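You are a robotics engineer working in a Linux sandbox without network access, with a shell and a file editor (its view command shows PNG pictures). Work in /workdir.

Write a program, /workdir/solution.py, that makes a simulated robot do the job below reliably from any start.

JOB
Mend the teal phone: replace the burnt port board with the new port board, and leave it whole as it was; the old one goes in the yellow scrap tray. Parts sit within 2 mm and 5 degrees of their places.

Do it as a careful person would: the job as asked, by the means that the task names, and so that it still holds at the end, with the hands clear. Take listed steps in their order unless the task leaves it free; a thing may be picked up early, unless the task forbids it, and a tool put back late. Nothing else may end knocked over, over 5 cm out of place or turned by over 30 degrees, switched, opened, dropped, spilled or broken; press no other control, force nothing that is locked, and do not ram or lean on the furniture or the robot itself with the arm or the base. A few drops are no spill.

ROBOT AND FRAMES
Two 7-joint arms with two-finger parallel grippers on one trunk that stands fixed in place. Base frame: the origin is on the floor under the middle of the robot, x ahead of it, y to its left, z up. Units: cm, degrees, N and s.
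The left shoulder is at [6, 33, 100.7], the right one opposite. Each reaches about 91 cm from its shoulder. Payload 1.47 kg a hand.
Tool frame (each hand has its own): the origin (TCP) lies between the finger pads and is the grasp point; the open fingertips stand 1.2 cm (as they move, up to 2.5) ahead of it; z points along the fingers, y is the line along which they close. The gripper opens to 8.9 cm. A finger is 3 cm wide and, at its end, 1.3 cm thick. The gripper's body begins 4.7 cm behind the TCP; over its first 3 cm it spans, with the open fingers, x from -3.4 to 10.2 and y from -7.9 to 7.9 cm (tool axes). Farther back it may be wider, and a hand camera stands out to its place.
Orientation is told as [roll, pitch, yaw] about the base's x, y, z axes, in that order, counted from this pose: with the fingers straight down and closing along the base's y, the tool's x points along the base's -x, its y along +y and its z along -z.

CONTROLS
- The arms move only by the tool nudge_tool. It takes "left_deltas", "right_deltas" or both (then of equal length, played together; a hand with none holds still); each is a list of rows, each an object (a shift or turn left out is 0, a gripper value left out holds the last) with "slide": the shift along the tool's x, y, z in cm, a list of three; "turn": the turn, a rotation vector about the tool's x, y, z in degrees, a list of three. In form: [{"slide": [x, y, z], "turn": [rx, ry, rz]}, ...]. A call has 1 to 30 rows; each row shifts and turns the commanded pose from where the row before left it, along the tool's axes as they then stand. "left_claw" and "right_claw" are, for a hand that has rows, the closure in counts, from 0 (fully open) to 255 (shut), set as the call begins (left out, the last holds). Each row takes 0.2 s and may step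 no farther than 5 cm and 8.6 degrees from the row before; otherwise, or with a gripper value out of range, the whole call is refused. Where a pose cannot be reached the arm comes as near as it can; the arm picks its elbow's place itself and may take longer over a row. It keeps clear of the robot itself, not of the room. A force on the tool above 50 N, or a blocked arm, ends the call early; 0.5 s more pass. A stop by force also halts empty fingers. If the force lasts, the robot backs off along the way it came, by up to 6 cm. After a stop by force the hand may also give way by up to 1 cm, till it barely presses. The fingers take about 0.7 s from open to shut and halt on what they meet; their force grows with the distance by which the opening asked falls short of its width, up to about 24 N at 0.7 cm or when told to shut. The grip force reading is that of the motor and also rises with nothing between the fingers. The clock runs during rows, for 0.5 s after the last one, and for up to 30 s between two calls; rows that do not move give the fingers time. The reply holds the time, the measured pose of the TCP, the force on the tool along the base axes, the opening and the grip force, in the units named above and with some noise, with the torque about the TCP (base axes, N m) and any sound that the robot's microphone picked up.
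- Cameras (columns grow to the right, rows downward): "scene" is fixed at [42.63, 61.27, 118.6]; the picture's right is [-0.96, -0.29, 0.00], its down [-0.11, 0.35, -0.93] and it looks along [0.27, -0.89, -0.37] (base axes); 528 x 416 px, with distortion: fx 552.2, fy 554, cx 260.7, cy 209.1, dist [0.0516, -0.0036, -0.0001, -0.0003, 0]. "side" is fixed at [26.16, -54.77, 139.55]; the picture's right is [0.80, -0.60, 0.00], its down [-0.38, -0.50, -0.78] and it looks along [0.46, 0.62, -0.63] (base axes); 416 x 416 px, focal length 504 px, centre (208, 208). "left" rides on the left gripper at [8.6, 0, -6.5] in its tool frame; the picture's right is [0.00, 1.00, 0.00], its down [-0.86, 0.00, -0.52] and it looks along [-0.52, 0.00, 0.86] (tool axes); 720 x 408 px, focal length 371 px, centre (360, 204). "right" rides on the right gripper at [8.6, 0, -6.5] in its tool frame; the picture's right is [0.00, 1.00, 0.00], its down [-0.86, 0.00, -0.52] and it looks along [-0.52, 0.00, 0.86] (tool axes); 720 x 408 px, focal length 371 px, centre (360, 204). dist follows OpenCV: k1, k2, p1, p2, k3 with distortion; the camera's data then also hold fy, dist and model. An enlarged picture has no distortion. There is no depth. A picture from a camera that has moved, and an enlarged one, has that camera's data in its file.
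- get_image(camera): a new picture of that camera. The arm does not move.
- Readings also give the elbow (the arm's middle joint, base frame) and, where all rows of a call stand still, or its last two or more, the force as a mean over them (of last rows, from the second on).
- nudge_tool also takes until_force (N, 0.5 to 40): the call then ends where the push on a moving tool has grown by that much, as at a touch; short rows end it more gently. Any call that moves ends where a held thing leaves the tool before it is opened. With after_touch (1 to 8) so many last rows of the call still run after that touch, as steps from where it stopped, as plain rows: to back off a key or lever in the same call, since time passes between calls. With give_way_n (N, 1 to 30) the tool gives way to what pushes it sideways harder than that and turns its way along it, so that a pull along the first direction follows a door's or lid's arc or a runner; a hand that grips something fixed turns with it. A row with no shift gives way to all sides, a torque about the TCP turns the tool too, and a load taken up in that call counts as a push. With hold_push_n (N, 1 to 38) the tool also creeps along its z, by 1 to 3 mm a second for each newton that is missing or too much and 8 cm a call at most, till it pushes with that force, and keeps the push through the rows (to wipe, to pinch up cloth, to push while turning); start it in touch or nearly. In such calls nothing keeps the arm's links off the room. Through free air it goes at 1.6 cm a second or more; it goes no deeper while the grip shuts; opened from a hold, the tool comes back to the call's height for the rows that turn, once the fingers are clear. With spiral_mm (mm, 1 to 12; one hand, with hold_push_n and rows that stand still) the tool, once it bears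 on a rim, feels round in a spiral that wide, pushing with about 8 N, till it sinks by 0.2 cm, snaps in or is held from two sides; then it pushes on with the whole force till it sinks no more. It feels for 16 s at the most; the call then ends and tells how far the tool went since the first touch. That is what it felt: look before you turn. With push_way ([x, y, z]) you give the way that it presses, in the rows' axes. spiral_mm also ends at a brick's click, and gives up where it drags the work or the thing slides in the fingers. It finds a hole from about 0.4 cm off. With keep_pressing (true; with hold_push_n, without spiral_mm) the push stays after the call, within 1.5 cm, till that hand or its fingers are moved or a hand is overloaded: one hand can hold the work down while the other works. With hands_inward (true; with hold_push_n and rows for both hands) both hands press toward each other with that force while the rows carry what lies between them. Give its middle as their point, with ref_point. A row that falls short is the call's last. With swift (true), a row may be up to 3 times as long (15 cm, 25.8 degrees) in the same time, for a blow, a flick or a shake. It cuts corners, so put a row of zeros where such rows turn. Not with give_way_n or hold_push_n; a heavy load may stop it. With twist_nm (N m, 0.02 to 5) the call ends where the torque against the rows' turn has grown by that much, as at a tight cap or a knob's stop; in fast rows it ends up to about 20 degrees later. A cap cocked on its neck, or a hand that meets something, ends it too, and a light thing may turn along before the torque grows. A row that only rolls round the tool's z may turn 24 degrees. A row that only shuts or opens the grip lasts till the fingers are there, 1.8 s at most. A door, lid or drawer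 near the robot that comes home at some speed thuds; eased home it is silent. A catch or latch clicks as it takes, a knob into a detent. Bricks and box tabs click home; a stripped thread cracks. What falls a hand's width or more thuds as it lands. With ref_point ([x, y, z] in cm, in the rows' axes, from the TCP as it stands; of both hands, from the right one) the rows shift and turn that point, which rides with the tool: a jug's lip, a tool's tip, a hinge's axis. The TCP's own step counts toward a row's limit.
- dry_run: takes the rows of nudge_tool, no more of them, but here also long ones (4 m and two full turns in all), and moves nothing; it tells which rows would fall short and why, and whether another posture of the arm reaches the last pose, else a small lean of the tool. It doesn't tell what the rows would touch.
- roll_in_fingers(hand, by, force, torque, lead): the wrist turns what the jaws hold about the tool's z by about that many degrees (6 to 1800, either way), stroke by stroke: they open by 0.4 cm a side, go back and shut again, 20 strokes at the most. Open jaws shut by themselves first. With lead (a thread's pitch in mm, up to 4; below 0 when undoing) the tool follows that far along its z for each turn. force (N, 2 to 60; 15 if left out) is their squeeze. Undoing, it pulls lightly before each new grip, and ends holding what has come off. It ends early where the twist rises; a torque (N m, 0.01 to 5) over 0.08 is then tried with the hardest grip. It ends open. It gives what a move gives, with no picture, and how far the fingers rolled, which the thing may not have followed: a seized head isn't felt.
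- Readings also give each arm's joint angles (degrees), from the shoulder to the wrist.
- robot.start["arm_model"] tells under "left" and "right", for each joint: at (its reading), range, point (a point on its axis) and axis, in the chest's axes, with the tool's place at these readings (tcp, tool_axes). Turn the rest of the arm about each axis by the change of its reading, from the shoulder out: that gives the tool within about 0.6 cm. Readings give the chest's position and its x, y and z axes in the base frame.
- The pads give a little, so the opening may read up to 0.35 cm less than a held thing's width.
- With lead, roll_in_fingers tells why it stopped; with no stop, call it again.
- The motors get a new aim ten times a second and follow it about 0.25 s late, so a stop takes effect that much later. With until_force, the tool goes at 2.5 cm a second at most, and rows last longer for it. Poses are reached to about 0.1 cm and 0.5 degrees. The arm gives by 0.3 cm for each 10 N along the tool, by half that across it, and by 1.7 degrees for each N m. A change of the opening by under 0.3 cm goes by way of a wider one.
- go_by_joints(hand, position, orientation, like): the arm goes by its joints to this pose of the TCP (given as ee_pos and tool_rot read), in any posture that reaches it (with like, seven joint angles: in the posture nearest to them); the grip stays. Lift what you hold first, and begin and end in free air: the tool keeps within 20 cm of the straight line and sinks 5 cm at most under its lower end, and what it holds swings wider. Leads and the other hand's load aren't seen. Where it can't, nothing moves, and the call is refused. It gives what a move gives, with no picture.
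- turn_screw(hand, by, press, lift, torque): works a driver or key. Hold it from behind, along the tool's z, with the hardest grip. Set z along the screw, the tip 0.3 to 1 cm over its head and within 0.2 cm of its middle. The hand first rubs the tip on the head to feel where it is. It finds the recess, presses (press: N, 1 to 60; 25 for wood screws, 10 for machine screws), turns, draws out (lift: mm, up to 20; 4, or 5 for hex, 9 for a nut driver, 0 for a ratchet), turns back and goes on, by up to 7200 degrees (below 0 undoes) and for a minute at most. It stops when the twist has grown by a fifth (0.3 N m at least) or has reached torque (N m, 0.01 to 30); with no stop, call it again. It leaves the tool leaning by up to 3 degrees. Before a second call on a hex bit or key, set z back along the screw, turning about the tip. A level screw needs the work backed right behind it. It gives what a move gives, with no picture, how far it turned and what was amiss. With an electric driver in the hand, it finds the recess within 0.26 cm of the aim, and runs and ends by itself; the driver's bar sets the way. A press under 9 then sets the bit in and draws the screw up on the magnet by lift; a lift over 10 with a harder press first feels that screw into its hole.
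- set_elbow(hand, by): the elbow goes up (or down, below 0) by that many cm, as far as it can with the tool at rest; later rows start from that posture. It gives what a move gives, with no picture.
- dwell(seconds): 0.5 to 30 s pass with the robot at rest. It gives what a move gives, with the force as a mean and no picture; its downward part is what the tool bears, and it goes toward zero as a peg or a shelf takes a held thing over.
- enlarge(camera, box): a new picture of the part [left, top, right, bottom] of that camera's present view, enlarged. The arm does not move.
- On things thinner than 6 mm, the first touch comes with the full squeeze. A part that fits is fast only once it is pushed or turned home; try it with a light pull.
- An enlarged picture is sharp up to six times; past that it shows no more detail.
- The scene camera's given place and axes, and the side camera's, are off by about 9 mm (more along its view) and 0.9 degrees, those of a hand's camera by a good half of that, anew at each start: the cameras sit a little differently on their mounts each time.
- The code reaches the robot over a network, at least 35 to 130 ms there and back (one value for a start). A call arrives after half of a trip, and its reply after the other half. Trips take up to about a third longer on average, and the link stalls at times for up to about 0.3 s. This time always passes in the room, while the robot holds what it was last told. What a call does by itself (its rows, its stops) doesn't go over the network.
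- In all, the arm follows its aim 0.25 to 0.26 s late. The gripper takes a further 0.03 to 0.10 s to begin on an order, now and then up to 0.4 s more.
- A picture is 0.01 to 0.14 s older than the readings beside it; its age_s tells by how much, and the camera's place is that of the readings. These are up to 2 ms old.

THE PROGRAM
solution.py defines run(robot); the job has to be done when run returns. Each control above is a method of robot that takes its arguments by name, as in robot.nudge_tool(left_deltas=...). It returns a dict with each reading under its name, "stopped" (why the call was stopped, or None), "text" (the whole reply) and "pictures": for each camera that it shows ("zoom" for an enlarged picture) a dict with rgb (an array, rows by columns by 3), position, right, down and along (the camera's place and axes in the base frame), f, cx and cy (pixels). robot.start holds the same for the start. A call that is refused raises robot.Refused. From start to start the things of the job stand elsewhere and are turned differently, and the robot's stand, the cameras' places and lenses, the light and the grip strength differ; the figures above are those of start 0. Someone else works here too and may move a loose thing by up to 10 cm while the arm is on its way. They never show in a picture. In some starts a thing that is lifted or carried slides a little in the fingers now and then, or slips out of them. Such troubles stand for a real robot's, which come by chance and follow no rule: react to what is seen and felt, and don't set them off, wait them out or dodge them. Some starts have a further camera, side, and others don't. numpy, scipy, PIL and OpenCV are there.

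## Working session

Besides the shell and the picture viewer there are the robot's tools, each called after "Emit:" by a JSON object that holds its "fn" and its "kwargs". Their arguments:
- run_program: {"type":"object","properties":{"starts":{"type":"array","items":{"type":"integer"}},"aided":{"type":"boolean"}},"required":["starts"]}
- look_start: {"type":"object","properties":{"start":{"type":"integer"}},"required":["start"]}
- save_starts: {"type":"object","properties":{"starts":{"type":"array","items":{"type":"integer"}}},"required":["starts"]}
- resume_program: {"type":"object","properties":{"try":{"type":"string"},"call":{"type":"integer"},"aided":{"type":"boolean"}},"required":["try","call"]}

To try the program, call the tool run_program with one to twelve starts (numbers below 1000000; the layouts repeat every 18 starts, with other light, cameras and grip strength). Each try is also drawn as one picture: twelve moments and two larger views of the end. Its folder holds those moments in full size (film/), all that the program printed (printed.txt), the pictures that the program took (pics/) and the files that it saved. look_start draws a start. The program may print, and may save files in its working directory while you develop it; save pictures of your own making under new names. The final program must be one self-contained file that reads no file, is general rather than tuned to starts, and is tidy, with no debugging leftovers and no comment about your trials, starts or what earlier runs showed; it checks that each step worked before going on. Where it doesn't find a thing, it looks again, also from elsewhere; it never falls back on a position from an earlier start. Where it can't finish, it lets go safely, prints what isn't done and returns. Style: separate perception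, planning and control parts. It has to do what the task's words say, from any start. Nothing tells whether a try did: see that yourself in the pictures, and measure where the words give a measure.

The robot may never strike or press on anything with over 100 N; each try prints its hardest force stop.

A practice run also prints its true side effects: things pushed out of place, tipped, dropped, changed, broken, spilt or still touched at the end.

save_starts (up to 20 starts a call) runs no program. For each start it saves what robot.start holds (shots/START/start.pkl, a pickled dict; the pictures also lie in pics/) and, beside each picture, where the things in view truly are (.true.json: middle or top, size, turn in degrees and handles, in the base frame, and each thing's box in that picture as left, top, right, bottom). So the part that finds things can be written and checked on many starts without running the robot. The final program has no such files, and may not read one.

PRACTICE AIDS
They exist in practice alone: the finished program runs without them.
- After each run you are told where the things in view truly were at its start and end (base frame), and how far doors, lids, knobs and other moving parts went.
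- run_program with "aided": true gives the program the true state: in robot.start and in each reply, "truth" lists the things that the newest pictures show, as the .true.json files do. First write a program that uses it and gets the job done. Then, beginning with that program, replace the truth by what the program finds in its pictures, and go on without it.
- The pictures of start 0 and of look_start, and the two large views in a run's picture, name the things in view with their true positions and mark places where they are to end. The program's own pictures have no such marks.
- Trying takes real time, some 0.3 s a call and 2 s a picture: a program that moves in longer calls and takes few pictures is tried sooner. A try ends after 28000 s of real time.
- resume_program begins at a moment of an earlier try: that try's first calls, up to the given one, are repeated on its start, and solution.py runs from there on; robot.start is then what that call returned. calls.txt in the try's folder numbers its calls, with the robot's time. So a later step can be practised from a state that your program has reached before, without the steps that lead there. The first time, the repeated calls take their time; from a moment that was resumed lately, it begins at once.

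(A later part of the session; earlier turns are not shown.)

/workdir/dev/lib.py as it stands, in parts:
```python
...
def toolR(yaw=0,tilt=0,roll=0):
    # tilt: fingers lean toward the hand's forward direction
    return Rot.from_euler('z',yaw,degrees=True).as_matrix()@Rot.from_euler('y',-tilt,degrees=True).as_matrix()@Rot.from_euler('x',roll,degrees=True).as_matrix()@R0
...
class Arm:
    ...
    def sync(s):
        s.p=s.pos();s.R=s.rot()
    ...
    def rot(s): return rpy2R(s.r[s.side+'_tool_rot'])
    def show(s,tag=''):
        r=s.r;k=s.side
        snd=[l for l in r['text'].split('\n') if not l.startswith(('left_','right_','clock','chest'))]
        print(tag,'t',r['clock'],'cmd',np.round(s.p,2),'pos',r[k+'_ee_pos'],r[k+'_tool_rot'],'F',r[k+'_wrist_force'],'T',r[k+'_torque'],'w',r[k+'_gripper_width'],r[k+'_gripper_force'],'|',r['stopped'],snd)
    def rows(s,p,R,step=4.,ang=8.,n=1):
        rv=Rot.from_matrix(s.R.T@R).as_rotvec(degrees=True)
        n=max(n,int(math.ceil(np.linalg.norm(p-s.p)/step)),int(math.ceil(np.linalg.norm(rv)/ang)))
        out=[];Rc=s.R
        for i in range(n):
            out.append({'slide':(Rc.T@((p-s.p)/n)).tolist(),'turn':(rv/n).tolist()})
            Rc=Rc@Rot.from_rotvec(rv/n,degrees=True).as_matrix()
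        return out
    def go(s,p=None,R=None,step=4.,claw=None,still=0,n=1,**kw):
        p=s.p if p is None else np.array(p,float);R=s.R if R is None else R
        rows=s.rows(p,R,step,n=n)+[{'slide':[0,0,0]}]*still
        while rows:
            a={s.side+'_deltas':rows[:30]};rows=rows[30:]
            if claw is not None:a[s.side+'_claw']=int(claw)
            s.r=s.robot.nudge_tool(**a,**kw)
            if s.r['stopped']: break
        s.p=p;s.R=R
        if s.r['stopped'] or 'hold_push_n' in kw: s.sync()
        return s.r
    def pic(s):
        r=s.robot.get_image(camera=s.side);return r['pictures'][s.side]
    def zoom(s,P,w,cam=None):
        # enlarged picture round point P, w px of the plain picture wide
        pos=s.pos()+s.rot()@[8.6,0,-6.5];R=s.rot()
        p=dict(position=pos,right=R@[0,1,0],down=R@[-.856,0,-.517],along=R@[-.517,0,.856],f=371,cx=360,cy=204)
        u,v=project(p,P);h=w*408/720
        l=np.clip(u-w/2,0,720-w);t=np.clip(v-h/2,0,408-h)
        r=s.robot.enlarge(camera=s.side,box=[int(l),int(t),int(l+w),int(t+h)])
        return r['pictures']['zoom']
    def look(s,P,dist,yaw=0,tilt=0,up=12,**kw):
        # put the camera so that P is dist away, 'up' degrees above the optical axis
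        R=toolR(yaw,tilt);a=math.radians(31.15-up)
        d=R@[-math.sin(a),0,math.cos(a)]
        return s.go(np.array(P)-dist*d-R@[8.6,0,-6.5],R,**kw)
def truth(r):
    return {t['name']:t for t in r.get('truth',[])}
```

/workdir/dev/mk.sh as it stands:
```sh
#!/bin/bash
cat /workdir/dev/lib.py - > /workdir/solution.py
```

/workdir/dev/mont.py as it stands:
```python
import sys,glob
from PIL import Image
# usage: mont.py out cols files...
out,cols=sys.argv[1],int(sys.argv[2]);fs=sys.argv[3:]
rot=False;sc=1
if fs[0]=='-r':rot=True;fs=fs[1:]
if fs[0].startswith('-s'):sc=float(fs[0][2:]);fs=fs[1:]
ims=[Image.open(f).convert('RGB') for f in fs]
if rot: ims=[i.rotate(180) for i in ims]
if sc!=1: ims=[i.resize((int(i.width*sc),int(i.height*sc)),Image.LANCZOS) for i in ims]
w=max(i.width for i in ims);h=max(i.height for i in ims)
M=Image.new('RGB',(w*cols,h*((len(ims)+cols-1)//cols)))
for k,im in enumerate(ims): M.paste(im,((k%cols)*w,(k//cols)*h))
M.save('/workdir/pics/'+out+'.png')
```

View /workdir/pics/a.png

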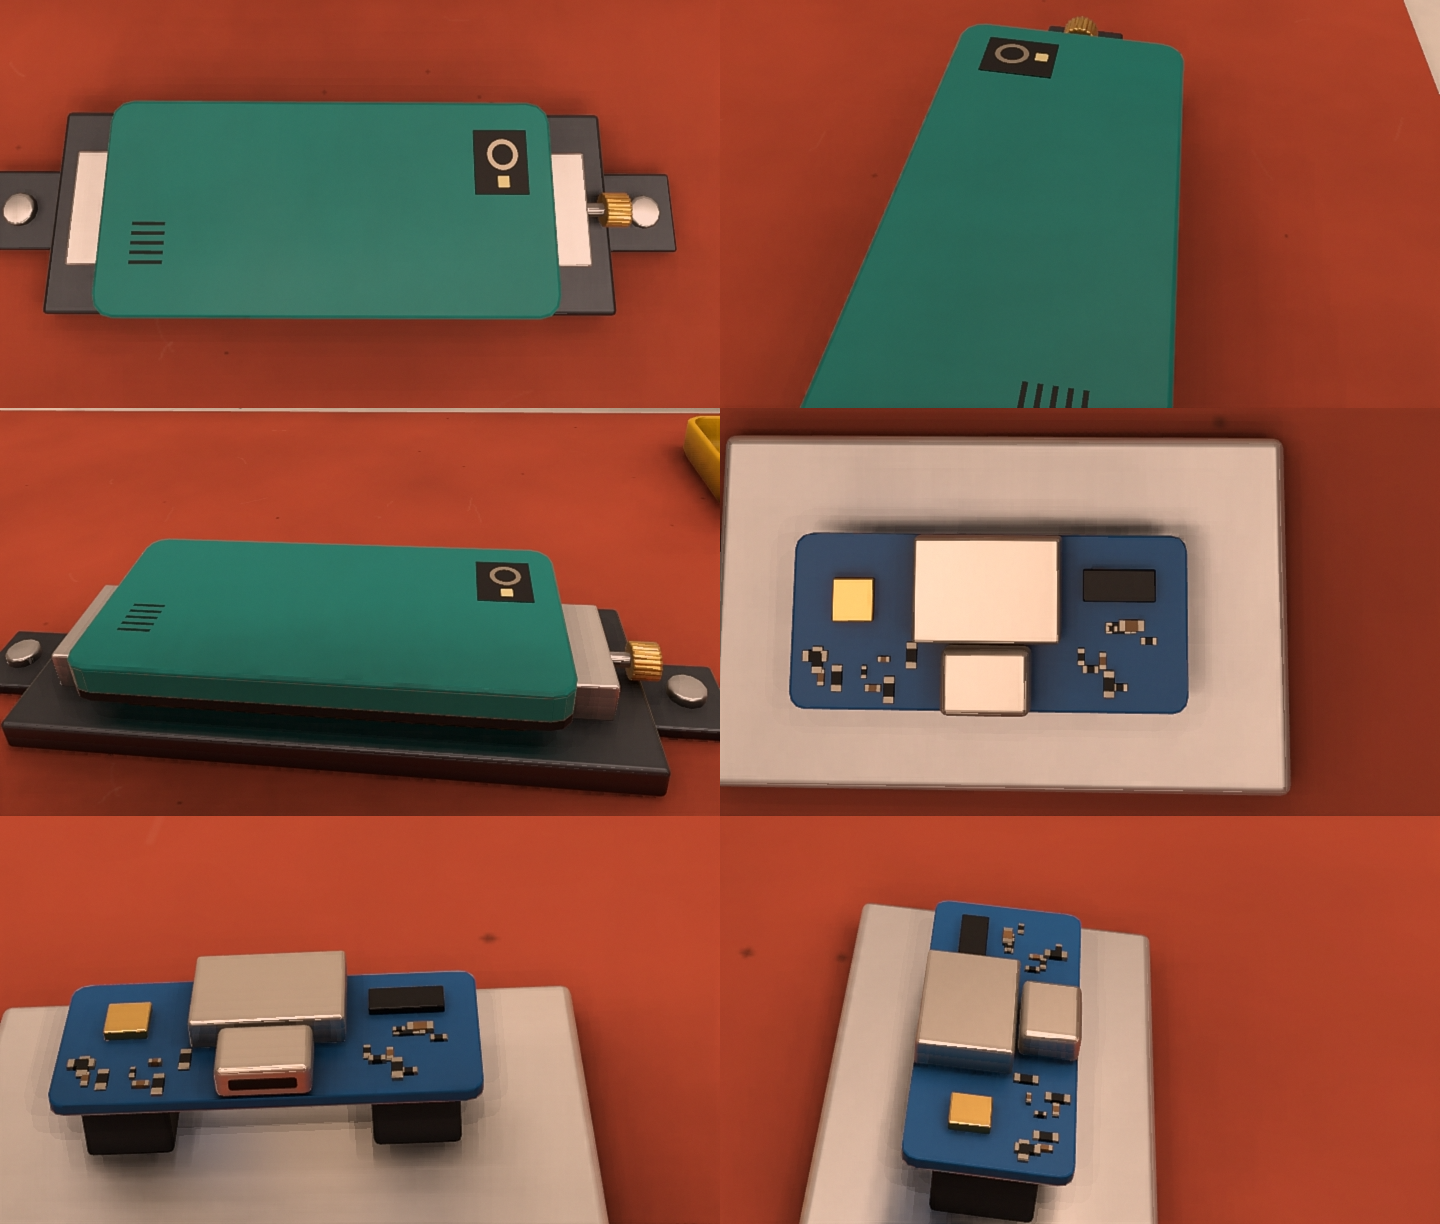

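```bash
cd /workdir; python3 - <<'E'
s=open('dev/lib.py').read()
a=s.index("    def show(");b=s.index("    def rows(")
s=s[:a]+'''    def show(s,tag=''):
        r=s.r;k=s.side
        snd=[l[:150] for l in r['text'].split('\\n') if not l.startswith(('left','right','clock','chest','stopped in row')) or 'out of reach' in l]
        st=(r['stopped'] or '')[:70].replace('the force on the tool changed by as much as','force')
        print(tag,'t',r['clock'],'c',np.round(s.p,2),'p',r[k+'_ee_pos'],r[k+'_tool_rot'],'F',r[k+'_wrist_force'],'T',r[k+'_torque'],'w',r[k+'_gripper_width'],r[k+'_gripper_force'],'|',st,snd or '')
    def dwell(s,t=.5):
        s.r=s.robot.dwell(seconds=t)
'''+s[b:]
s=s.replace("if s.r['stopped'] or 'hold_push_n' in kw: s.sync()","if s.r['stopped'] or 'hold_push_n' in kw or 'out of reach' in s.r['text']: s.sync()")
s+='''
def tt(r,*names):
    for t in r.get('truth',[]):
        if any(n in t['name'] for n in names): print('   ',t)
'''
open('dev/lib.py','w').write(s)
E
dev/mk.sh <<'E'
def run(robot):
    T=truth(robot.start)
    c=np.array(T['teal back cover']['centre'])
    L=Arm(robot,'left');A=Arm(robot,'right')
    L.go([45,35,104])
    A.go([55,-10,90],toolR(-90));A.show()
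    A.go([64,-2,84],toolR(-90));A.show()
    for claw in (0,40,70,90,120,150,200,255):
        A.go([64,-2,77.2],claw=claw,still=3)
        A.go([64,-2,75],step=.08,until_force=2);A.show(f' touch {claw}')
        A.go(A.p+[0,0,1])
    A.go([64,-2,86],claw=40)
    A.go([53,6,86]);A.show()
E
```

```text
(no output)
```

Emit:
{"fn": "run_program", "kwargs": {"starts": [2], "aided": true}}

```text
start 2: the program ran to its end; ended at 54 s after 29 calls; force stops 0; side effects: none; picture: runs/005_start2/film.png
truly, at the start (base frame, cm): new port board middle [52.7, -10.6, 75.6], turned 7.0 degrees; teal back cover middle [53.0, 6.0, 76.8], turned -90.0 degrees; scrap top [65.5, -13.0, 74.6], turned -90.0 degrees; board rest middle [52.7, -10.6, 74.8], turned -83.0 degrees; orange phone middle [49.0, -36.0, 74.6], turned -86.0 degrees; yellow scrap tray middle [65.5, -13.0, 75.1], turned -90.0 degrees; new phone screen middle [64.0, -37.0, 75.6], turned 90.0 degrees; screen rest middle [64.0, -37.0, 74.8], turned -90.0 degrees
truly, at the end (base frame, cm): new port board middle [52.7, -10.6, 75.6], turned 7.0 degrees; teal back cover middle [53.0, 6.0, 76.8], turned -90.0 degrees; scrap top [65.5, -13.0, 74.6], turned -90.0 degrees; board rest middle [52.7, -10.6, 74.8], turned -83.0 degrees; yellow scrap tray middle [65.5, -13.0, 75.1], turned -90.0 degrees; phone leaflet middle [84.9, 6.0, 87.3], turned -90.0 degrees; orange phone middle [49.0, -36.0, 74.6], turned -86.0 degrees
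 t 4.8 c [ 55. -10.  90.] p [54.96, -10.01, 89.99] [-0.2, 0.1, -90.0] F [0.3, 0.0, -0.5] T [0.02, -0.03, 0.04] w 8.9 0.0 |  
 t 6.4 c [64. -2. 84.] p [63.98, -2.0, 83.95] [-0.2, 0.0, -89.9] F [-0.1, -0.5, 0.2] T [-0.02, 0.03, -0.01] w 8.9 0.1 |  
 touch 0 t 13.7 c [63.97 -1.95 75.44] p [63.97, -1.95, 75.44] [-0.1, 0.0, -90.0] F [0.0, 1.4, -0.2] T [0.0, -0.01, -0.04] w 8.9 0.0 | stopped in row 26 (right hand): the force on the tool changed by as mu 
 touch 40 t 20.0 c [64.01 -1.99 75.95] p [64.01, -1.99, 75.95] [-0.1, 0.1, -90.0] F [0.0, 0.1, 0.1] T [0.01, 0.0, 0.02] w 7.5 0.2 | stopped in row 17 (right hand): the force on the tool changed by as mu 
 touch 70 t 25.7 c [64.07 -2.1  76.19] p [64.07, -2.1, 76.19] [-0.1, 0.1, -90.0] F [-0.3, -0.4, 0.4] T [0.0, -0.04, 0.01] w 6.47 0.0 | stopped in row 15 (right hand): the force on the tool changed by as mu 
 touch 90 t 31.2 c [63.94 -1.91 76.35] p [63.94, -1.91, 76.35] [-0.1, 0.1, -90.0] F [0.4, -0.2, 0.2] T [-0.03, 0.0, -0.03] w 5.8 0.2 | stopped in row 13 (right hand): the force on the tool changed by as mu 
 touch 120 t 36.3 c [64.03 -1.99 76.54] p [64.03, -1.99, 76.54] [-0.1, 0.0, -90.0] F [-0.6, -0.1, 1.0] T [-0.01, -0.01, -0.03] w 4.68 0.1 | stopped in row 12 (right hand): the force on the tool changed by as mu 
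 touch 150 t 41.1 c [63.98 -2.04 76.65] p [63.98, -2.04, 76.65] [-0.2, 0.0, -90.0] F [-0.4, -0.1, 0.9] T [-0.01, -0.01, 0.0] w 3.67 0.0 | stopped in row 10 (right hand): the force on the tool changed by as mu 
 touch 200 t 45.6 c [63.99 -2.01 76.71] p [63.99, -2.01, 76.71] [-0.2, 0.0, -89.9] F [-0.4, 0.2, 0.1] T [-0.01, -0.02, -0.02] w 1.9 0.1 | stopped in row 8 (right hand): the force on the tool changed by as muc 
 touch 255 t 50.4 c [64.02 -2.01 76.65] p [64.02, -2.01, 76.65] [-0.2, 0.0, -90.0] F [0.8, -0.7, -0.3] T [-0.01, 0.04, -0.01] w 0.0 22.8 | stopped in row 10 (right hand): the force on the tool changed by as mu 
 t 54.1 c [53.  6. 86.] p [52.88, 5.98, 85.93] [-0.1, 0.1, -89.9] F [-1.0, -0.2, -0.4] T [-0.04, -0.02, -0.03] w 7.5 0.2 |
```

```bash
cd /workdir; cat >> dev/lib.py <<'E'
def tip(w): return float(np.interp(w,[0,1.9,3.67,4.68,5.8,6.47,7.5,8.9],[2.45,2.51,2.45,2.34,2.15,1.99,1.75,1.24]))
def clawfor(w): return int(round(np.interp(w,[0,1.9,3.67,4.68,5.8,6.47,7.5,8.9],[255,200,150,120,90,70,40,0])))
E
dev/mk.sh <<'E'
def run(robot):
    T=truth(robot.start)
    c=np.array(T['teal back cover']['centre'])
    L=Arm(robot,'left');A=Arm(robot,'right')
    L.go([45,35,104])
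    A.go([53,-5,92],toolR(-90),claw=clawfor(7));A.show()
    A.go([53,6,82]);A.show()
    z=76.5+tip(5.8)
    A.go([53,6,z],step=1,still=2);A.show()
    A.go(claw=255,still=5);A.show('grip')
    A.zoom(c,400)
    for i in range(8):
        A.go(A.p+[0,0,.15],still=3);A.show('pull')
    A.go([53,6,85]);A.show()
    A.zoom(c,500)
    A.go([53,20,85]);A.show()
    A.go([53,20,77.2]);A.show()
    A.go([53,20,75.5],step=.1,until_force=3);A.show('down')
    A.go(claw=clawfor(7),still=3);A.show()
    A.go([53,20,85]);A.pic()
    A.look(c,19,-90,-15);A.show();A.zoom(c,560)
    tt(robot.get_image(camera='right'),'')
    A.look(c,19,-20,35);A.show();A.zoom(c,400)
    A.look(c,19,-20,-15);A.show();A.zoom(c,400)
E
```

```text
(no output)
```

Emit:
{"fn": "run_program", "kwargs": {"starts": [2], "aided": true}}

```text
start 2: the program ran to its end; ended at 39 s after 29 calls; force stops 0; side effects: none; picture: runs/006_start2/film.png
truly, at the start (base frame, cm): new port board middle [52.7, -10.6, 75.6], turned 7.0 degrees; teal back cover middle [53.0, 6.0, 76.8], turned -90.0 degrees; scrap top [65.5, -13.0, 74.6], turned -90.0 degrees; board rest middle [52.7, -10.6, 74.8], turned -83.0 degrees; orange phone middle [49.0, -36.0, 74.6], turned -86.0 degrees; yellow scrap tray middle [65.5, -13.0, 75.1], turned -90.0 degrees; new phone screen middle [64.0, -37.0, 75.6], turned 90.0 degrees; screen rest middle [64.0, -37.0, 74.8], turned -90.0 degrees
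truly, at the end (base frame, cm): new port board middle [52.7, -10.6, 75.6], turned 7.0 degrees; grey speaker frame middle [53.0, 6.0, 76.7], turned -90.0 degrees; orange phone battery middle [53.0, 6.4, 76.8], turned -90.0 degrees; teal back cover middle [52.9, 20.1, 75.1], turned -90.0 degrees; burnt port board middle [53.0, 11.0, 76.6], turned -90.0 degrees; scrap top [65.5, -13.0, 74.6], turned -90.0 degrees; board rest middle [52.7, -10.6, 74.8], turned -83.0 degrees; yellow scrap tray middle [65.5, -13.0, 75.1], turned -90.0 degrees; phone leaflet middle [84.9, 6.0, 87.3], turned -90.0 degrees; screen carton middle [85.0, -25.0, 77.0], turned -88.0 degrees; orange phone middle [49.0, -36.0, 74.6], turned -86.0 degrees; new phone screen middle [64.0, -37.0, 75.6], turned 90.0 degrees; screen rest middle [64.0, -37.0, 74.8], turned -90.0 degrees
 T [-0.01, 0.04, 0.04] w 5.78 27.5 |  
 t 26.5 c [53.  20.  77.2] p [53.01, 20.13, 77.3] [0.0, -0.1, -89.9] F [0.1, 0.9, 2.8] T [-0.08, 0.05, 0.0] w 5.78 27.9 |  
down t 28.1 c [52.98 20.06 77.33] p [52.98, 20.06, 77.33] [-0.1, -0.2, -89.9] F [-0.3, -1.5, 0.9] T [-0.12, 0.08, 0.02] w 5.78 27.3 | stopped in row 5 (right hand): the force on the tool changed by as muc 
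 t 29.7 c [52.98 20.06 77.33] p [53.07, 20.05, 77.3] [-0.1, -0.2, -89.9] F [-0.2, 0.2, 0.0] T [0.01, -0.01, 0.0] w 6.9 0.0 |  
 t 33.4 c [53.    0.75 87.25] p [52.98, 0.77, 87.15] [0.2, 15.3, -90.3] F [0.7, 0.1, 0.6] T [0.04, 0.02, 0.02] w 6.9 0.0 |  
    {'name': 'new port board', 'centre': [52.7, -10.6, 75.6], 'size': [1.6, 3.8, 0.4], 'yaw': 7.0, 'tilt': 0, 'foot_top_z': [75.4, 75.8]}
    {'name': 'grey speaker frame', 'centre': [53.0, 6.0, 76.7], 'size': [11.9, 5.2, 0.6], 'yaw': -90.0, 'tilt': 0, 'foot_top_z': [76.4, 77.0]}
    {'name': 'orange phone battery', 'centre': [53.0, 6.4, 76.8], 'size': [5.9, 4.4, 0.5], 'yaw': -90.0, 'tilt': 0, 'foot_top_z': [76.5, 77.0]}
    {'name': 'teal back cover', 'centre': [52.9, 20.1, 75.1], 'size': [12.4, 5.8, 0.8], 'yaw': -90.0, 'tilt': 4, 'foot_top_z': [74.2, 76.0]}
    {'name': 'scrap', 'top': [65.5, -13.0, 74.6], 'size': [9.4, 7.4], 'yaw': -90.0}
    {'name': 'board rest', 'centre': [52.7, -10.6, 74.8], 'size': [5.8, 3.4, 1.2], 'yaw': -83.0, 'tilt': 0, 'foot_top_z': [74.2, 75.4]}
    {'name': 'yellow scrap tray', 'centre': [65.5, -13.0, 75.1], 'size': [10.0, 8.0, 1.8], 'yaw': -90.0, 'tilt': 0, 'foot_top_z': [74.2, 76.0]}
    {'name': 'phone leaflet', 'centre': [84.9, 6.0, 87.3], 'size': [42.0, 19.3, 26.5], 'yaw': -90.0, 'tilt': 0, 'foot_top_z': [74.0, 100.5]}
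    {'name': 'orange phone', 'centre': [49.0, -36.0, 74.6], 'size': [12.4, 5.8, 0.8], 'yaw': -86.0, 'tilt': 0, 'foot_top_z': [74.2, 75.0]}
    {'name': 'new phone screen', 'centre': [64.0, -37.0, 75.6], 'size': [12.4, 5.8, 0.5], 'yaw': 90.0, 'tilt': 0, 'foot_top_z': [75.4, 75.9]}
    {'name': 'screen rest', 'centre': [64.0, -37.0, 74.8], 'size': [10.0, 5.6, 1.2], 'yaw': -90.0, 'tilt': 0, 'foot_top_z': [74.2, 75.4]}
    {'name': 'screen carton', 'centre': [85.0, -25.0, 77.0], 'size': [9.0, 15.0, 6.0], 'yaw': -88.0, 'tilt': 0, 'foot_top_z': [74.0, 80.0]}
 t 36.4 c [48.65  7.58 87.54] p [48.66, 7.57, 87.44] [0.3, -35.2, -20.2] F [0.4, 0.1, 0.0] T [0.04, 0.02, 0.01] w 6.9 0.0 |  
 t 38.7 c [57.93  4.2  87.25] p [57.91, 4.23, 87.09] [0.4, 15.1, -19.9] F [0.3, 0.3, 0.1] T [0.0, 0.0, 0.01] w 6.9 0.0 |
```

```bash
cd /workdir; d=$(ls -d runs/* | tail -1); head -12 $d/printed.txt | cut -c1-260; python3 dev/mont.py a 2 -r $d/pics/*zoom.png
```

```text
 t 4.6 c [53. -5. 92.] p [52.98, -5.01, 92.1] [-0.1, -0.1, -90.1] F [0.5, -0.3, 1.3] T [0.02, 0.0, -0.04] w 7.03 0.0 |  
 t 6.0 c [53.  6. 82.] p [53.02, 5.99, 81.92] [-0.1, -0.2, -90.0] F [0.6, -0.1, 0.6] T [0.0, -0.02, 0.01] w 7.03 0.1 |  
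 t 7.8 c [53.    6.   78.65] p [53.03, 5.97, 78.63] [-0.1, -0.1, -89.9] F [0.1, 0.6, 0.2] T [0.0, -0.02, 0.0] w 7.03 0.0 |  
grip t 9.8 c [53.    6.   78.65] p [53.0, 5.97, 78.65] [-0.2, -0.1, -89.9] F [0.2, -0.4, 0.4] T [-0.01, 0.01, 0.0] w 5.78 28.4 |  
pull t 11.3 c [53.   6.  78.8] p [53.0, 5.97, 78.65] [-0.2, -0.1, -89.9] F [0.8, -0.4, -2.2] T [0.0, 0.03, 0.02] w 5.78 27.6 |  
pull t 12.9 c [53.    6.   78.95] p [53.01, 5.99, 78.96] [-0.2, -0.1, -89.9] F [0.5, 0.1, 0.6] T [0.0, 0.01, 0.01] w 5.78 27.9 |  ['heard: pop']
pull t 14.3 c [53.   6.  79.1] p [53.02, 5.98, 79.12] [-0.2, -0.1, -89.9] F [-0.8, 0.2, -0.3] T [0.01, 0.02, -0.02] w 5.78 27.2 |  
pull t 15.7 c [53.    6.   79.25] p [53.0, 5.96, 79.23] [-0.2, -0.1, -89.9] F [0.9, -0.3, -0.5] T [0.02, 0.0, 0.03] w 5.78 27.8 |  
pull t 17.1 c [53.   6.  79.4] p [52.98, 5.95, 79.44] [-0.2, -0.1, -89.9] F [-0.3, 1.0, 0.8] T [0.03, -0.01, 0.01] w 5.78 27.2 |  
pull t 18.5 c [53.    6.   79.55] p [52.99, 5.95, 79.54] [-0.2, -0.1, -89.9] F [-0.6, -0.7, 0.3] T [-0.04, 0.0, 0.03] w 5.78 27.7 |  
pull t 19.9 c [53.   6.  79.7] p [52.99, 5.95, 79.61] [-0.2, -0.1, -89.9] F [-0.1, 0.6, -0.2] T [-0.01, -0.01, 0.02] w 5.78 27.5 |  
pull t 21.3 c [53.    6.   79.85] p [53.0, 5.95, 79.82] [-0.2, -0.1, -89.9] F [-0.4, 0.4, -0.2] T [0.03, 0.02, 0.0] w 5.78 27.7 |  
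```

View /workdir/pics/a.png

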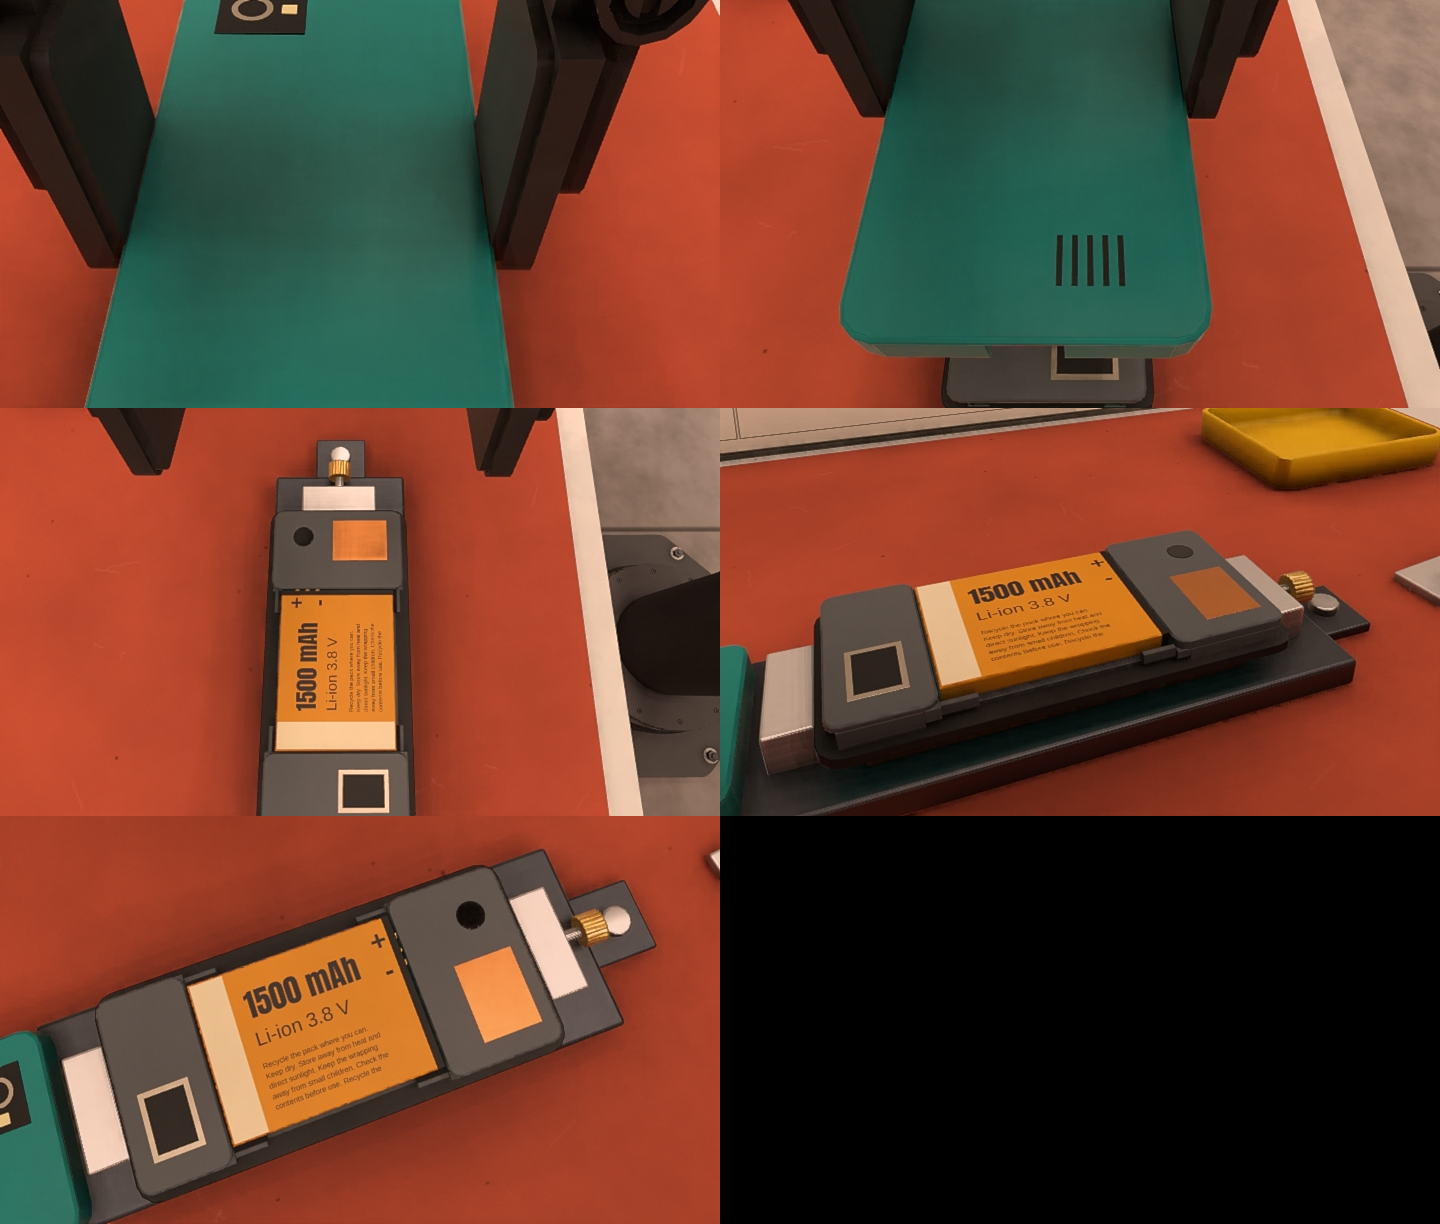

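```bash
cd /workdir; cat >> dev/lib.py <<'E'
def pull(A,xy,w,ztip,open_w=None,n=5):
    A.go([*xy,83],toolR(-90),claw=clawfor(open_w or w+1.2))
    A.go([*xy,ztip+tip(w)],step=1,still=2)
    A.go(claw=255,still=4);A.show('grip')
    for i in range(n):
        A.go(A.p+[0,0,.12],still=3);A.show('pull')
    A.go([*xy,84],step=2)
def put(A,xy,w,z):
    A.go([*xy,84]);A.go([*xy,z+.5]);A.go([*xy,z-.5],step=.1,until_force=2);A.show('down')
    A.go(claw=clawfor(w+1.2),still=3);A.go([*xy,84])
E
dev/mk.sh <<'E'
def run(robot):
    c=np.array([53,6,76.8])
    L=Arm(robot,'left');A=Arm(robot,'right')
    L.go([45,35,104])
    A.go([53,-5,92],toolR(-90))
    pull(A,[53,6],5.8,76.5,n=0);put(A,[62,6],5.8,76.5)
    pull(A,[53,6.4],4.4,76.6);A.zoom(A.p-[0,0,2],400);put(A,[45,6],4.4,76.6)
    A.look(c,19,-20,35);A.zoom(c,400)
    A.look(c,19,-20,-15);A.zoom(c,400)
    A.go([53,2,86],toolR(-90))
    pull(A,[53,1.7],5.2,76.5);A.zoom(A.p-[0,-4,2],500);put(A,[69,2],5.2,76.5)
    A.look(c,19,-20,35);A.zoom(c,400)
    A.look(c,19,-20,-15);A.zoom(c,400)
    b=c+[0,5,-.3]
    A.look(b,17,-20,-15);A.zoom(b,170)
    A.look(b,17,-90,10);A.zoom(b,170)
    tt(robot.get_image(camera='right'),'teal','frame','battery','burnt','phone ')
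E
```

```text
(no output)
```

Emit:
{"fn": "run_program", "kwargs": {"starts": [2], "aided": true}}

```text
start 2: the program ran to its end; ended at 78 s after 55 calls; force stops 0; side effects: none; picture: runs/007_start2/film.png
truly, at the start (base frame, cm): new port board middle [52.7, -10.6, 75.6], turned 7.0 degrees; teal back cover middle [53.0, 6.0, 76.8], turned -90.0 degrees; scrap top [65.5, -13.0, 74.6], turned -90.0 degrees; board rest middle [52.7, -10.6, 74.8], turned -83.0 degrees; orange phone middle [49.0, -36.0, 74.6], turned -86.0 degrees; yellow scrap tray middle [65.5, -13.0, 75.1], turned -90.0 degrees; new phone screen middle [64.0, -37.0, 75.6], turned 90.0 degrees; screen rest middle [64.0, -37.0, 74.8], turned -90.0 degrees
truly, at the end (base frame, cm): new port board middle [52.7, -10.6, 75.6], turned 7.0 degrees; grey speaker frame middle [68.9, 6.3, 74.5], turned -90.0 degrees; orange phone battery middle [44.9, 6.0, 74.5], turned -90.0 degrees; teal back cover middle [62.0, 6.0, 74.6], turned -90.0 degrees; burnt port board middle [53.0, 11.0, 76.6], turned -90.0 degrees; scrap top [65.5, -13.0, 74.6], turned -90.0 degrees; board rest middle [52.7, -10.6, 74.8], turned -83.0 degrees; yellow scrap tray middle [65.5, -13.0, 75.1], turned -90.0 degrees; phone leaflet middle [84.9, 6.0, 87.3], turned -90.0 degrees
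02, 0.01, 0.01] w 4.4 27.5 |  ['heard: pop']
pull t 27.1 c [53.    6.4  79.21] p [52.95, 6.43, 79.13] [0.0, 0.1, -89.8] F [-0.3, -0.2, -0.6] T [-0.02, -0.01, 0.0] w 4.4 27.9 |  
pull t 28.5 c [53.    6.4  79.33] p [52.96, 6.41, 79.31] [-0.1, 0.1, -89.8] F [-0.2, 0.4, -0.4] T [0.03, 0.02, 0.01] w 4.4 27.5 |  
pull t 29.9 c [53.    6.4  79.45] p [52.97, 6.41, 79.39] [-0.1, 0.1, -89.8] F [-0.6, -0.4, 0.5] T [0.02, -0.01, -0.03] w 4.4 27.2 |  
pull t 31.3 c [53.    6.4  79.57] p [52.94, 6.43, 79.5] [-0.1, 0.1, -89.8] F [-0.2, 0.1, -0.4] T [0.03, 0.02, 0.02] w 4.4 27.4 |  
down t 36.9 c [44.93  5.95 76.64] p [44.93, 5.95, 76.64] [0.0, 0.0, -89.8] F [-0.7, -0.6, -0.8] T [-0.02, -0.04, -0.01] w 4.4 28.1 | stopped in row 7 (right hand): the force on the tool changed by as muc 
grip t 52.0 c [53.    1.7  78.75] p [53.01, 1.74, 78.67] [0.1, 0.2, -89.8] F [1.2, -0.8, 0.2] T [-0.02, -0.01, 0.0] w 5.23 27.3 |  
pull t 53.4 c [53.    1.7  78.87] p [53.01, 1.75, 78.67] [0.1, 0.1, -89.8] F [0.2, 0.0, -2.1] T [-0.02, -0.02, -0.01] w 5.23 27.7 |  
pull t 54.8 c [53.    1.7  78.99] p [53.0, 1.74, 78.95] [0.1, 0.2, -89.8] F [0.0, 0.6, 0.8] T [0.02, -0.01, 0.0] w 5.23 27.6 |  ['heard: pop']
pull t 56.2 c [53.    1.7  79.11] p [53.01, 1.75, 79.06] [0.1, 0.2, -89.8] F [-0.2, -0.1, -0.3] T [0.02, 0.0, -0.01] w 5.23 28.2 |  
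pull t 57.6 c [53.    1.7  79.23] p [53.04, 1.68, 79.25] [0.1, 0.2, -89.8] F [0.1, -1.2, -0.1] T [0.0, 0.01, -0.02] w 5.23 27.9 |  
pull t 59.0 c [53.    1.7  79.35] p [52.99, 1.74, 79.32] [0.1, 0.2, -89.8] F [-0.4, -0.4, 0.6] T [-0.02, 0.01, -0.03] w 5.23 27.8 |  
down t 64.7 c [69.04  2.11 77.05] p [69.04, 2.11, 77.05] [-0.2, 0.0, -90.1] F [-0.6, 0.2, 1.9] T [0.1, -0.02, -0.01] w 5.23 27.2 | stopped in row 3 (right hand): the force on the tool changed by as muc 
    {'name': 'grey speaker frame', 'centre': [68.9, 6.3, 74.5], 'size': [11.9, 5.2, 0.6], 'yaw': -90.0, 'tilt': 0, 'foot_top_z': [74.2, 74.8]}
    {'name': 'orange phone battery', 'centre': [44.9, 6.0, 74.5], 'size': [5.9, 4.4, 0.5], 'yaw': -90.0, 'tilt': 0, 'foot_top_z': [74.2, 74.7]}
    {'name': 'teal back cover', 'centre': [62.0, 6.0, 74.6], 'size': [12.4, 5.8, 0.8], 'yaw': -90.0, 'tilt': 0, 'foot_top_z': [74.2, 75.0]}
    {'name': 'burnt port board', 'centre': [53.0, 11.0, 76.6], 'size': [1.6, 3.8, 0.4], 'yaw': -90.0, 'tilt': 0, 'foot_top_z': [76.3, 76.8]}
    {'name': 'phone leaflet', 'centre': [84.9, 6.0, 87.3], 'size': [42.0, 19.3, 26.5], 'yaw': -90.0, 'tilt': 0, 'foot_top_z': [74.0, 100.5]}
```

```bash
cd /workdir; d=$(ls -d runs/* | tail -1); head -9 $d/printed.txt | cut -c1-260; python3 dev/mont.py a 2 -r $d/pics/*zoom.png
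```

```text
grip t 10.6 c [53.    6.   78.65] p [52.99, 6.04, 78.62] [0.1, -0.1, -90.2] F [0.4, -0.8, 0.2] T [0.01, -0.02, 0.01] w 5.81 27.4 |  
down t 16.5 c [62.03  5.99 76.46] p [62.03, 5.99, 76.46] [0.1, -0.1, -90.2] F [-0.1, -0.2, 1.4] T [0.07, -0.05, 0.03] w 5.81 27.4 | stopped in row 9 (right hand): the force on the tool changed by as muc 
grip t 24.3 c [53.    6.4  78.97] p [53.0, 6.39, 78.93] [0.0, 0.0, -89.8] F [0.0, 0.2, 0.6] T [-0.04, -0.05, 0.01] w 4.4 27.6 |  
pull t 25.7 c [53.    6.4  79.09] p [52.95, 6.43, 79.03] [0.0, 0.1, -89.8] F [-1.1, -1.4, 0.4] T [-0.02, 0.01, 0.01] w 4.4 27.5 |  ['heard: pop']
pull t 27.1 c [53.    6.4  79.21] p [52.95, 6.43, 79.13] [0.0, 0.1, -89.8] F [-0.3, -0.2, -0.6] T [-0.02, -0.01, 0.0] w 4.4 27.9 |  
pull t 28.5 c [53.    6.4  79.33] p [52.96, 6.41, 79.31] [-0.1, 0.1, -89.8] F [-0.2, 0.4, -0.4] T [0.03, 0.02, 0.01] w 4.4 27.5 |  
pull t 29.9 c [53.    6.4  79.45] p [52.97, 6.41, 79.39] [-0.1, 0.1, -89.8] F [-0.6, -0.4, 0.5] T [0.02, -0.01, -0.03] w 4.4 27.2 |  
pull t 31.3 c [53.    6.4  79.57] p [52.94, 6.43, 79.5] [-0.1, 0.1, -89.8] F [-0.2, 0.1, -0.4] T [0.03, 0.02, 0.02] w 4.4 27.4 |  
down t 36.9 c [44.93  5.95 76.64] p [44.93, 5.95, 76.64] [0.0, 0.0, -89.8] F [-0.7, -0.6, -0.8] T [-0.02, -0.04, -0.01] w 4.4 28.1 | stopped in row 7 (right hand): the force on the tool changed by as muc 
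```

View /workdir/pics/a.png

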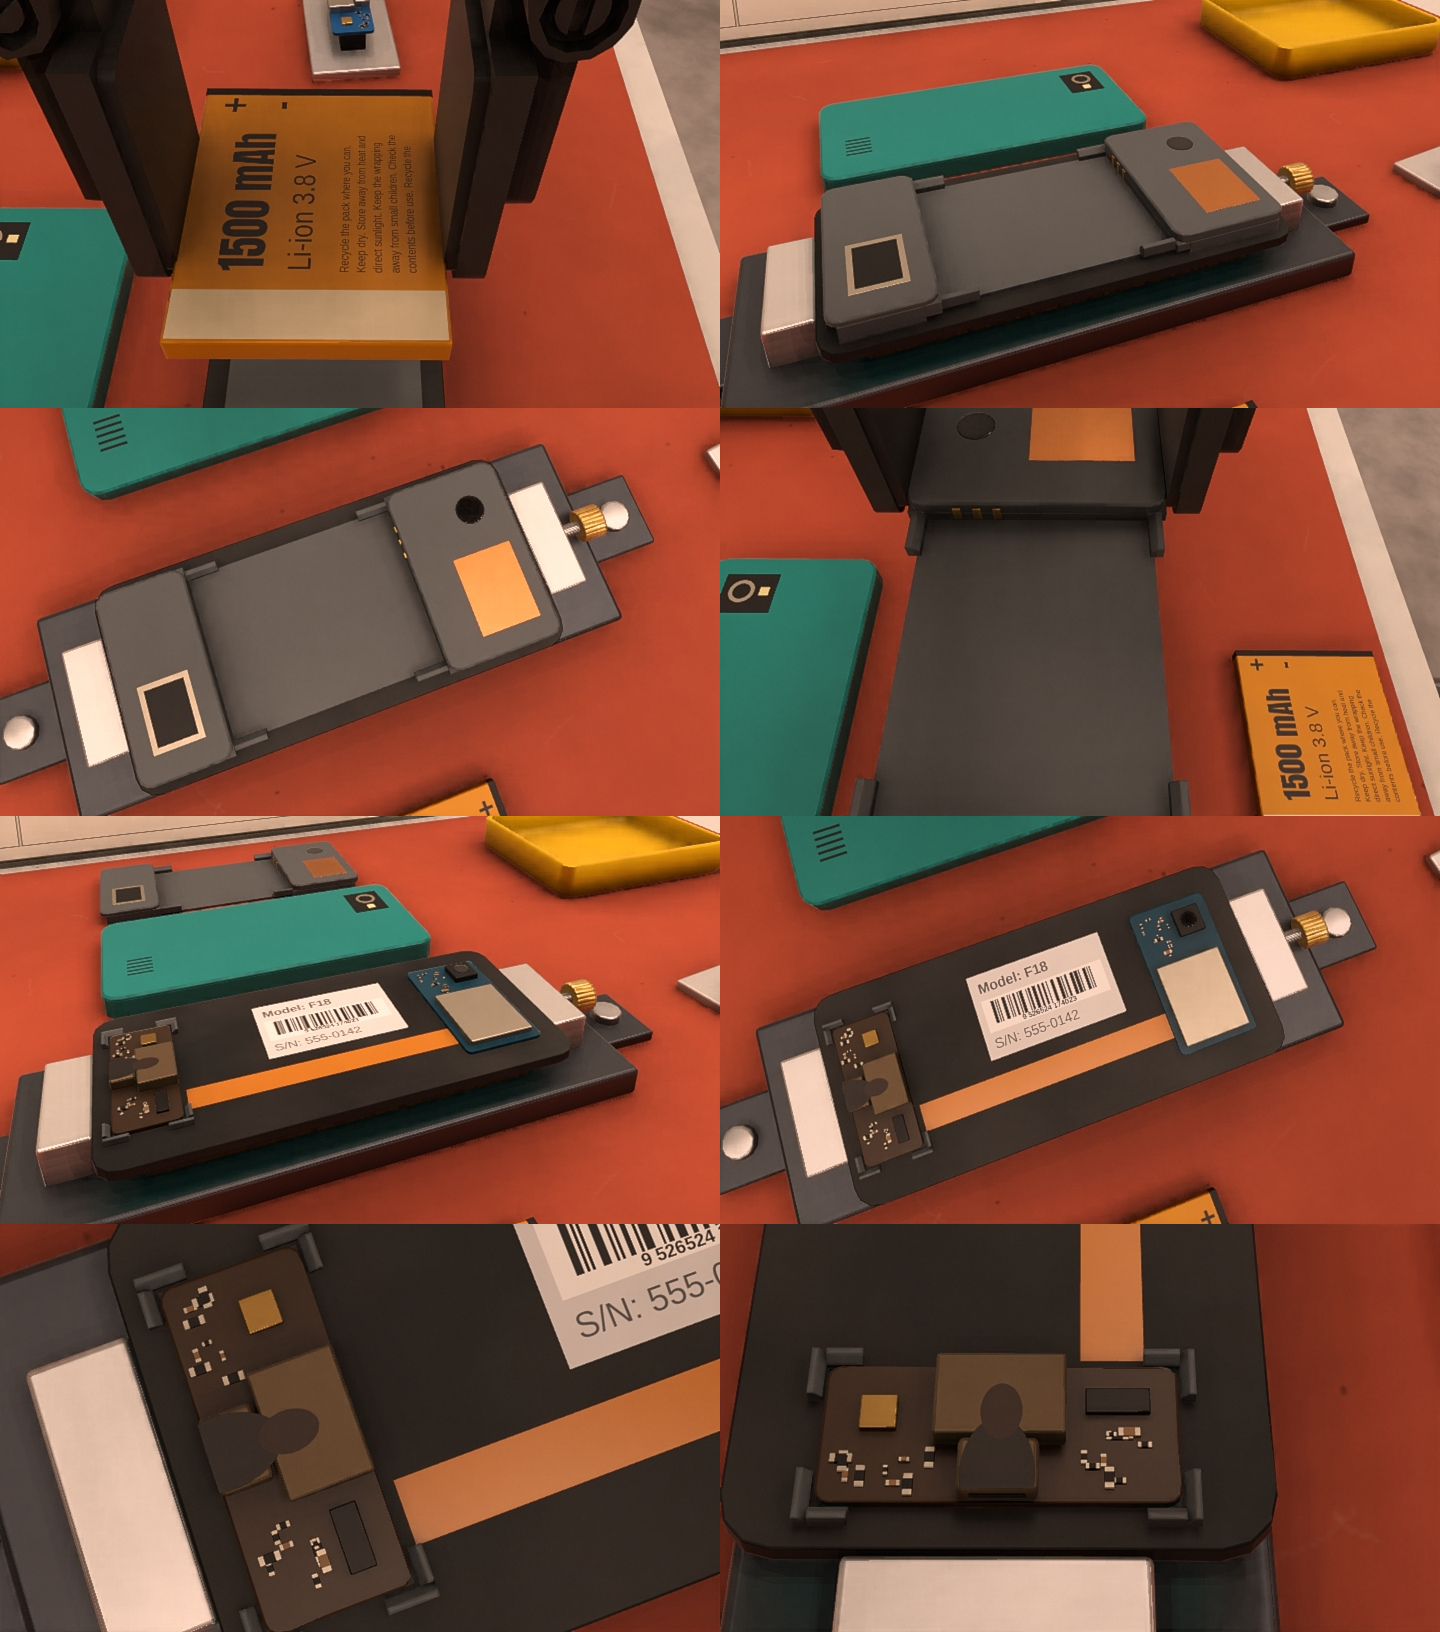

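```bash
cd /workdir; dev/mk.sh <<'E'
def push(A,n=8,dz=.06):
    for i in range(n):
        A.go(A.p-[0,0,dz],still=3);A.show(' push')
        if A.r[A.side+'_wrist_force'][2]>14:break
def run(robot):
    A=Arm(robot,'right')
    A.go([53,8,85],toolR(-135),claw=clawfor(2.8))
    A.go([53,11,81],toolR(-180))
    A.go([53,11,76.53+2.5],step=1,still=2);A.show()
    A.go(claw=255,still=4);A.show('grip')
    for i in range(3):
        A.go(A.p+[0,0,.12],still=3);A.show('pull')
    A.go([53,11,82]);A.zoom(A.p-[0,0,2.5],240)
    A.go([65.5,-13,82]);A.go([65.5,-13,77.8]);A.go([65.5,-13,76.5],step=.1,until_force=2);A.show('tray')
    A.go(claw=clawfor(2.8),still=3);A.go([65.5,-13,83])
    A.go([52.7,-10.6,82],toolR(-83));A.zoom([52.7,-10.6,75.5],200)
    A.go([52.7,-10.6,75.55+2.5],step=1,still=2);A.go(claw=255,still=4);A.show('grip')
    A.go([52.7,-10.6,82]);A.zoom(A.p-[0,0,2.5],240)
    A.go([53,11,82],toolR(-180));A.zoom([53,11,77.5],300)
    tt(robot.get_image(camera='right'),'board')
    A.go([53,11,79.6],still=2);A.show('above');A.zoom(A.p-[0,0,2.5],240)
    A.go([53,11,78.5],step=.1,until_force=2);A.show('touch')
    push(A)
    A.go(claw=clawfor(2.8),still=3);A.go([53,11,83]);A.zoom([53,11,76.5],200)
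    tt(robot.get_image(camera='right'),'board')
E
```

```text
(no output)
```

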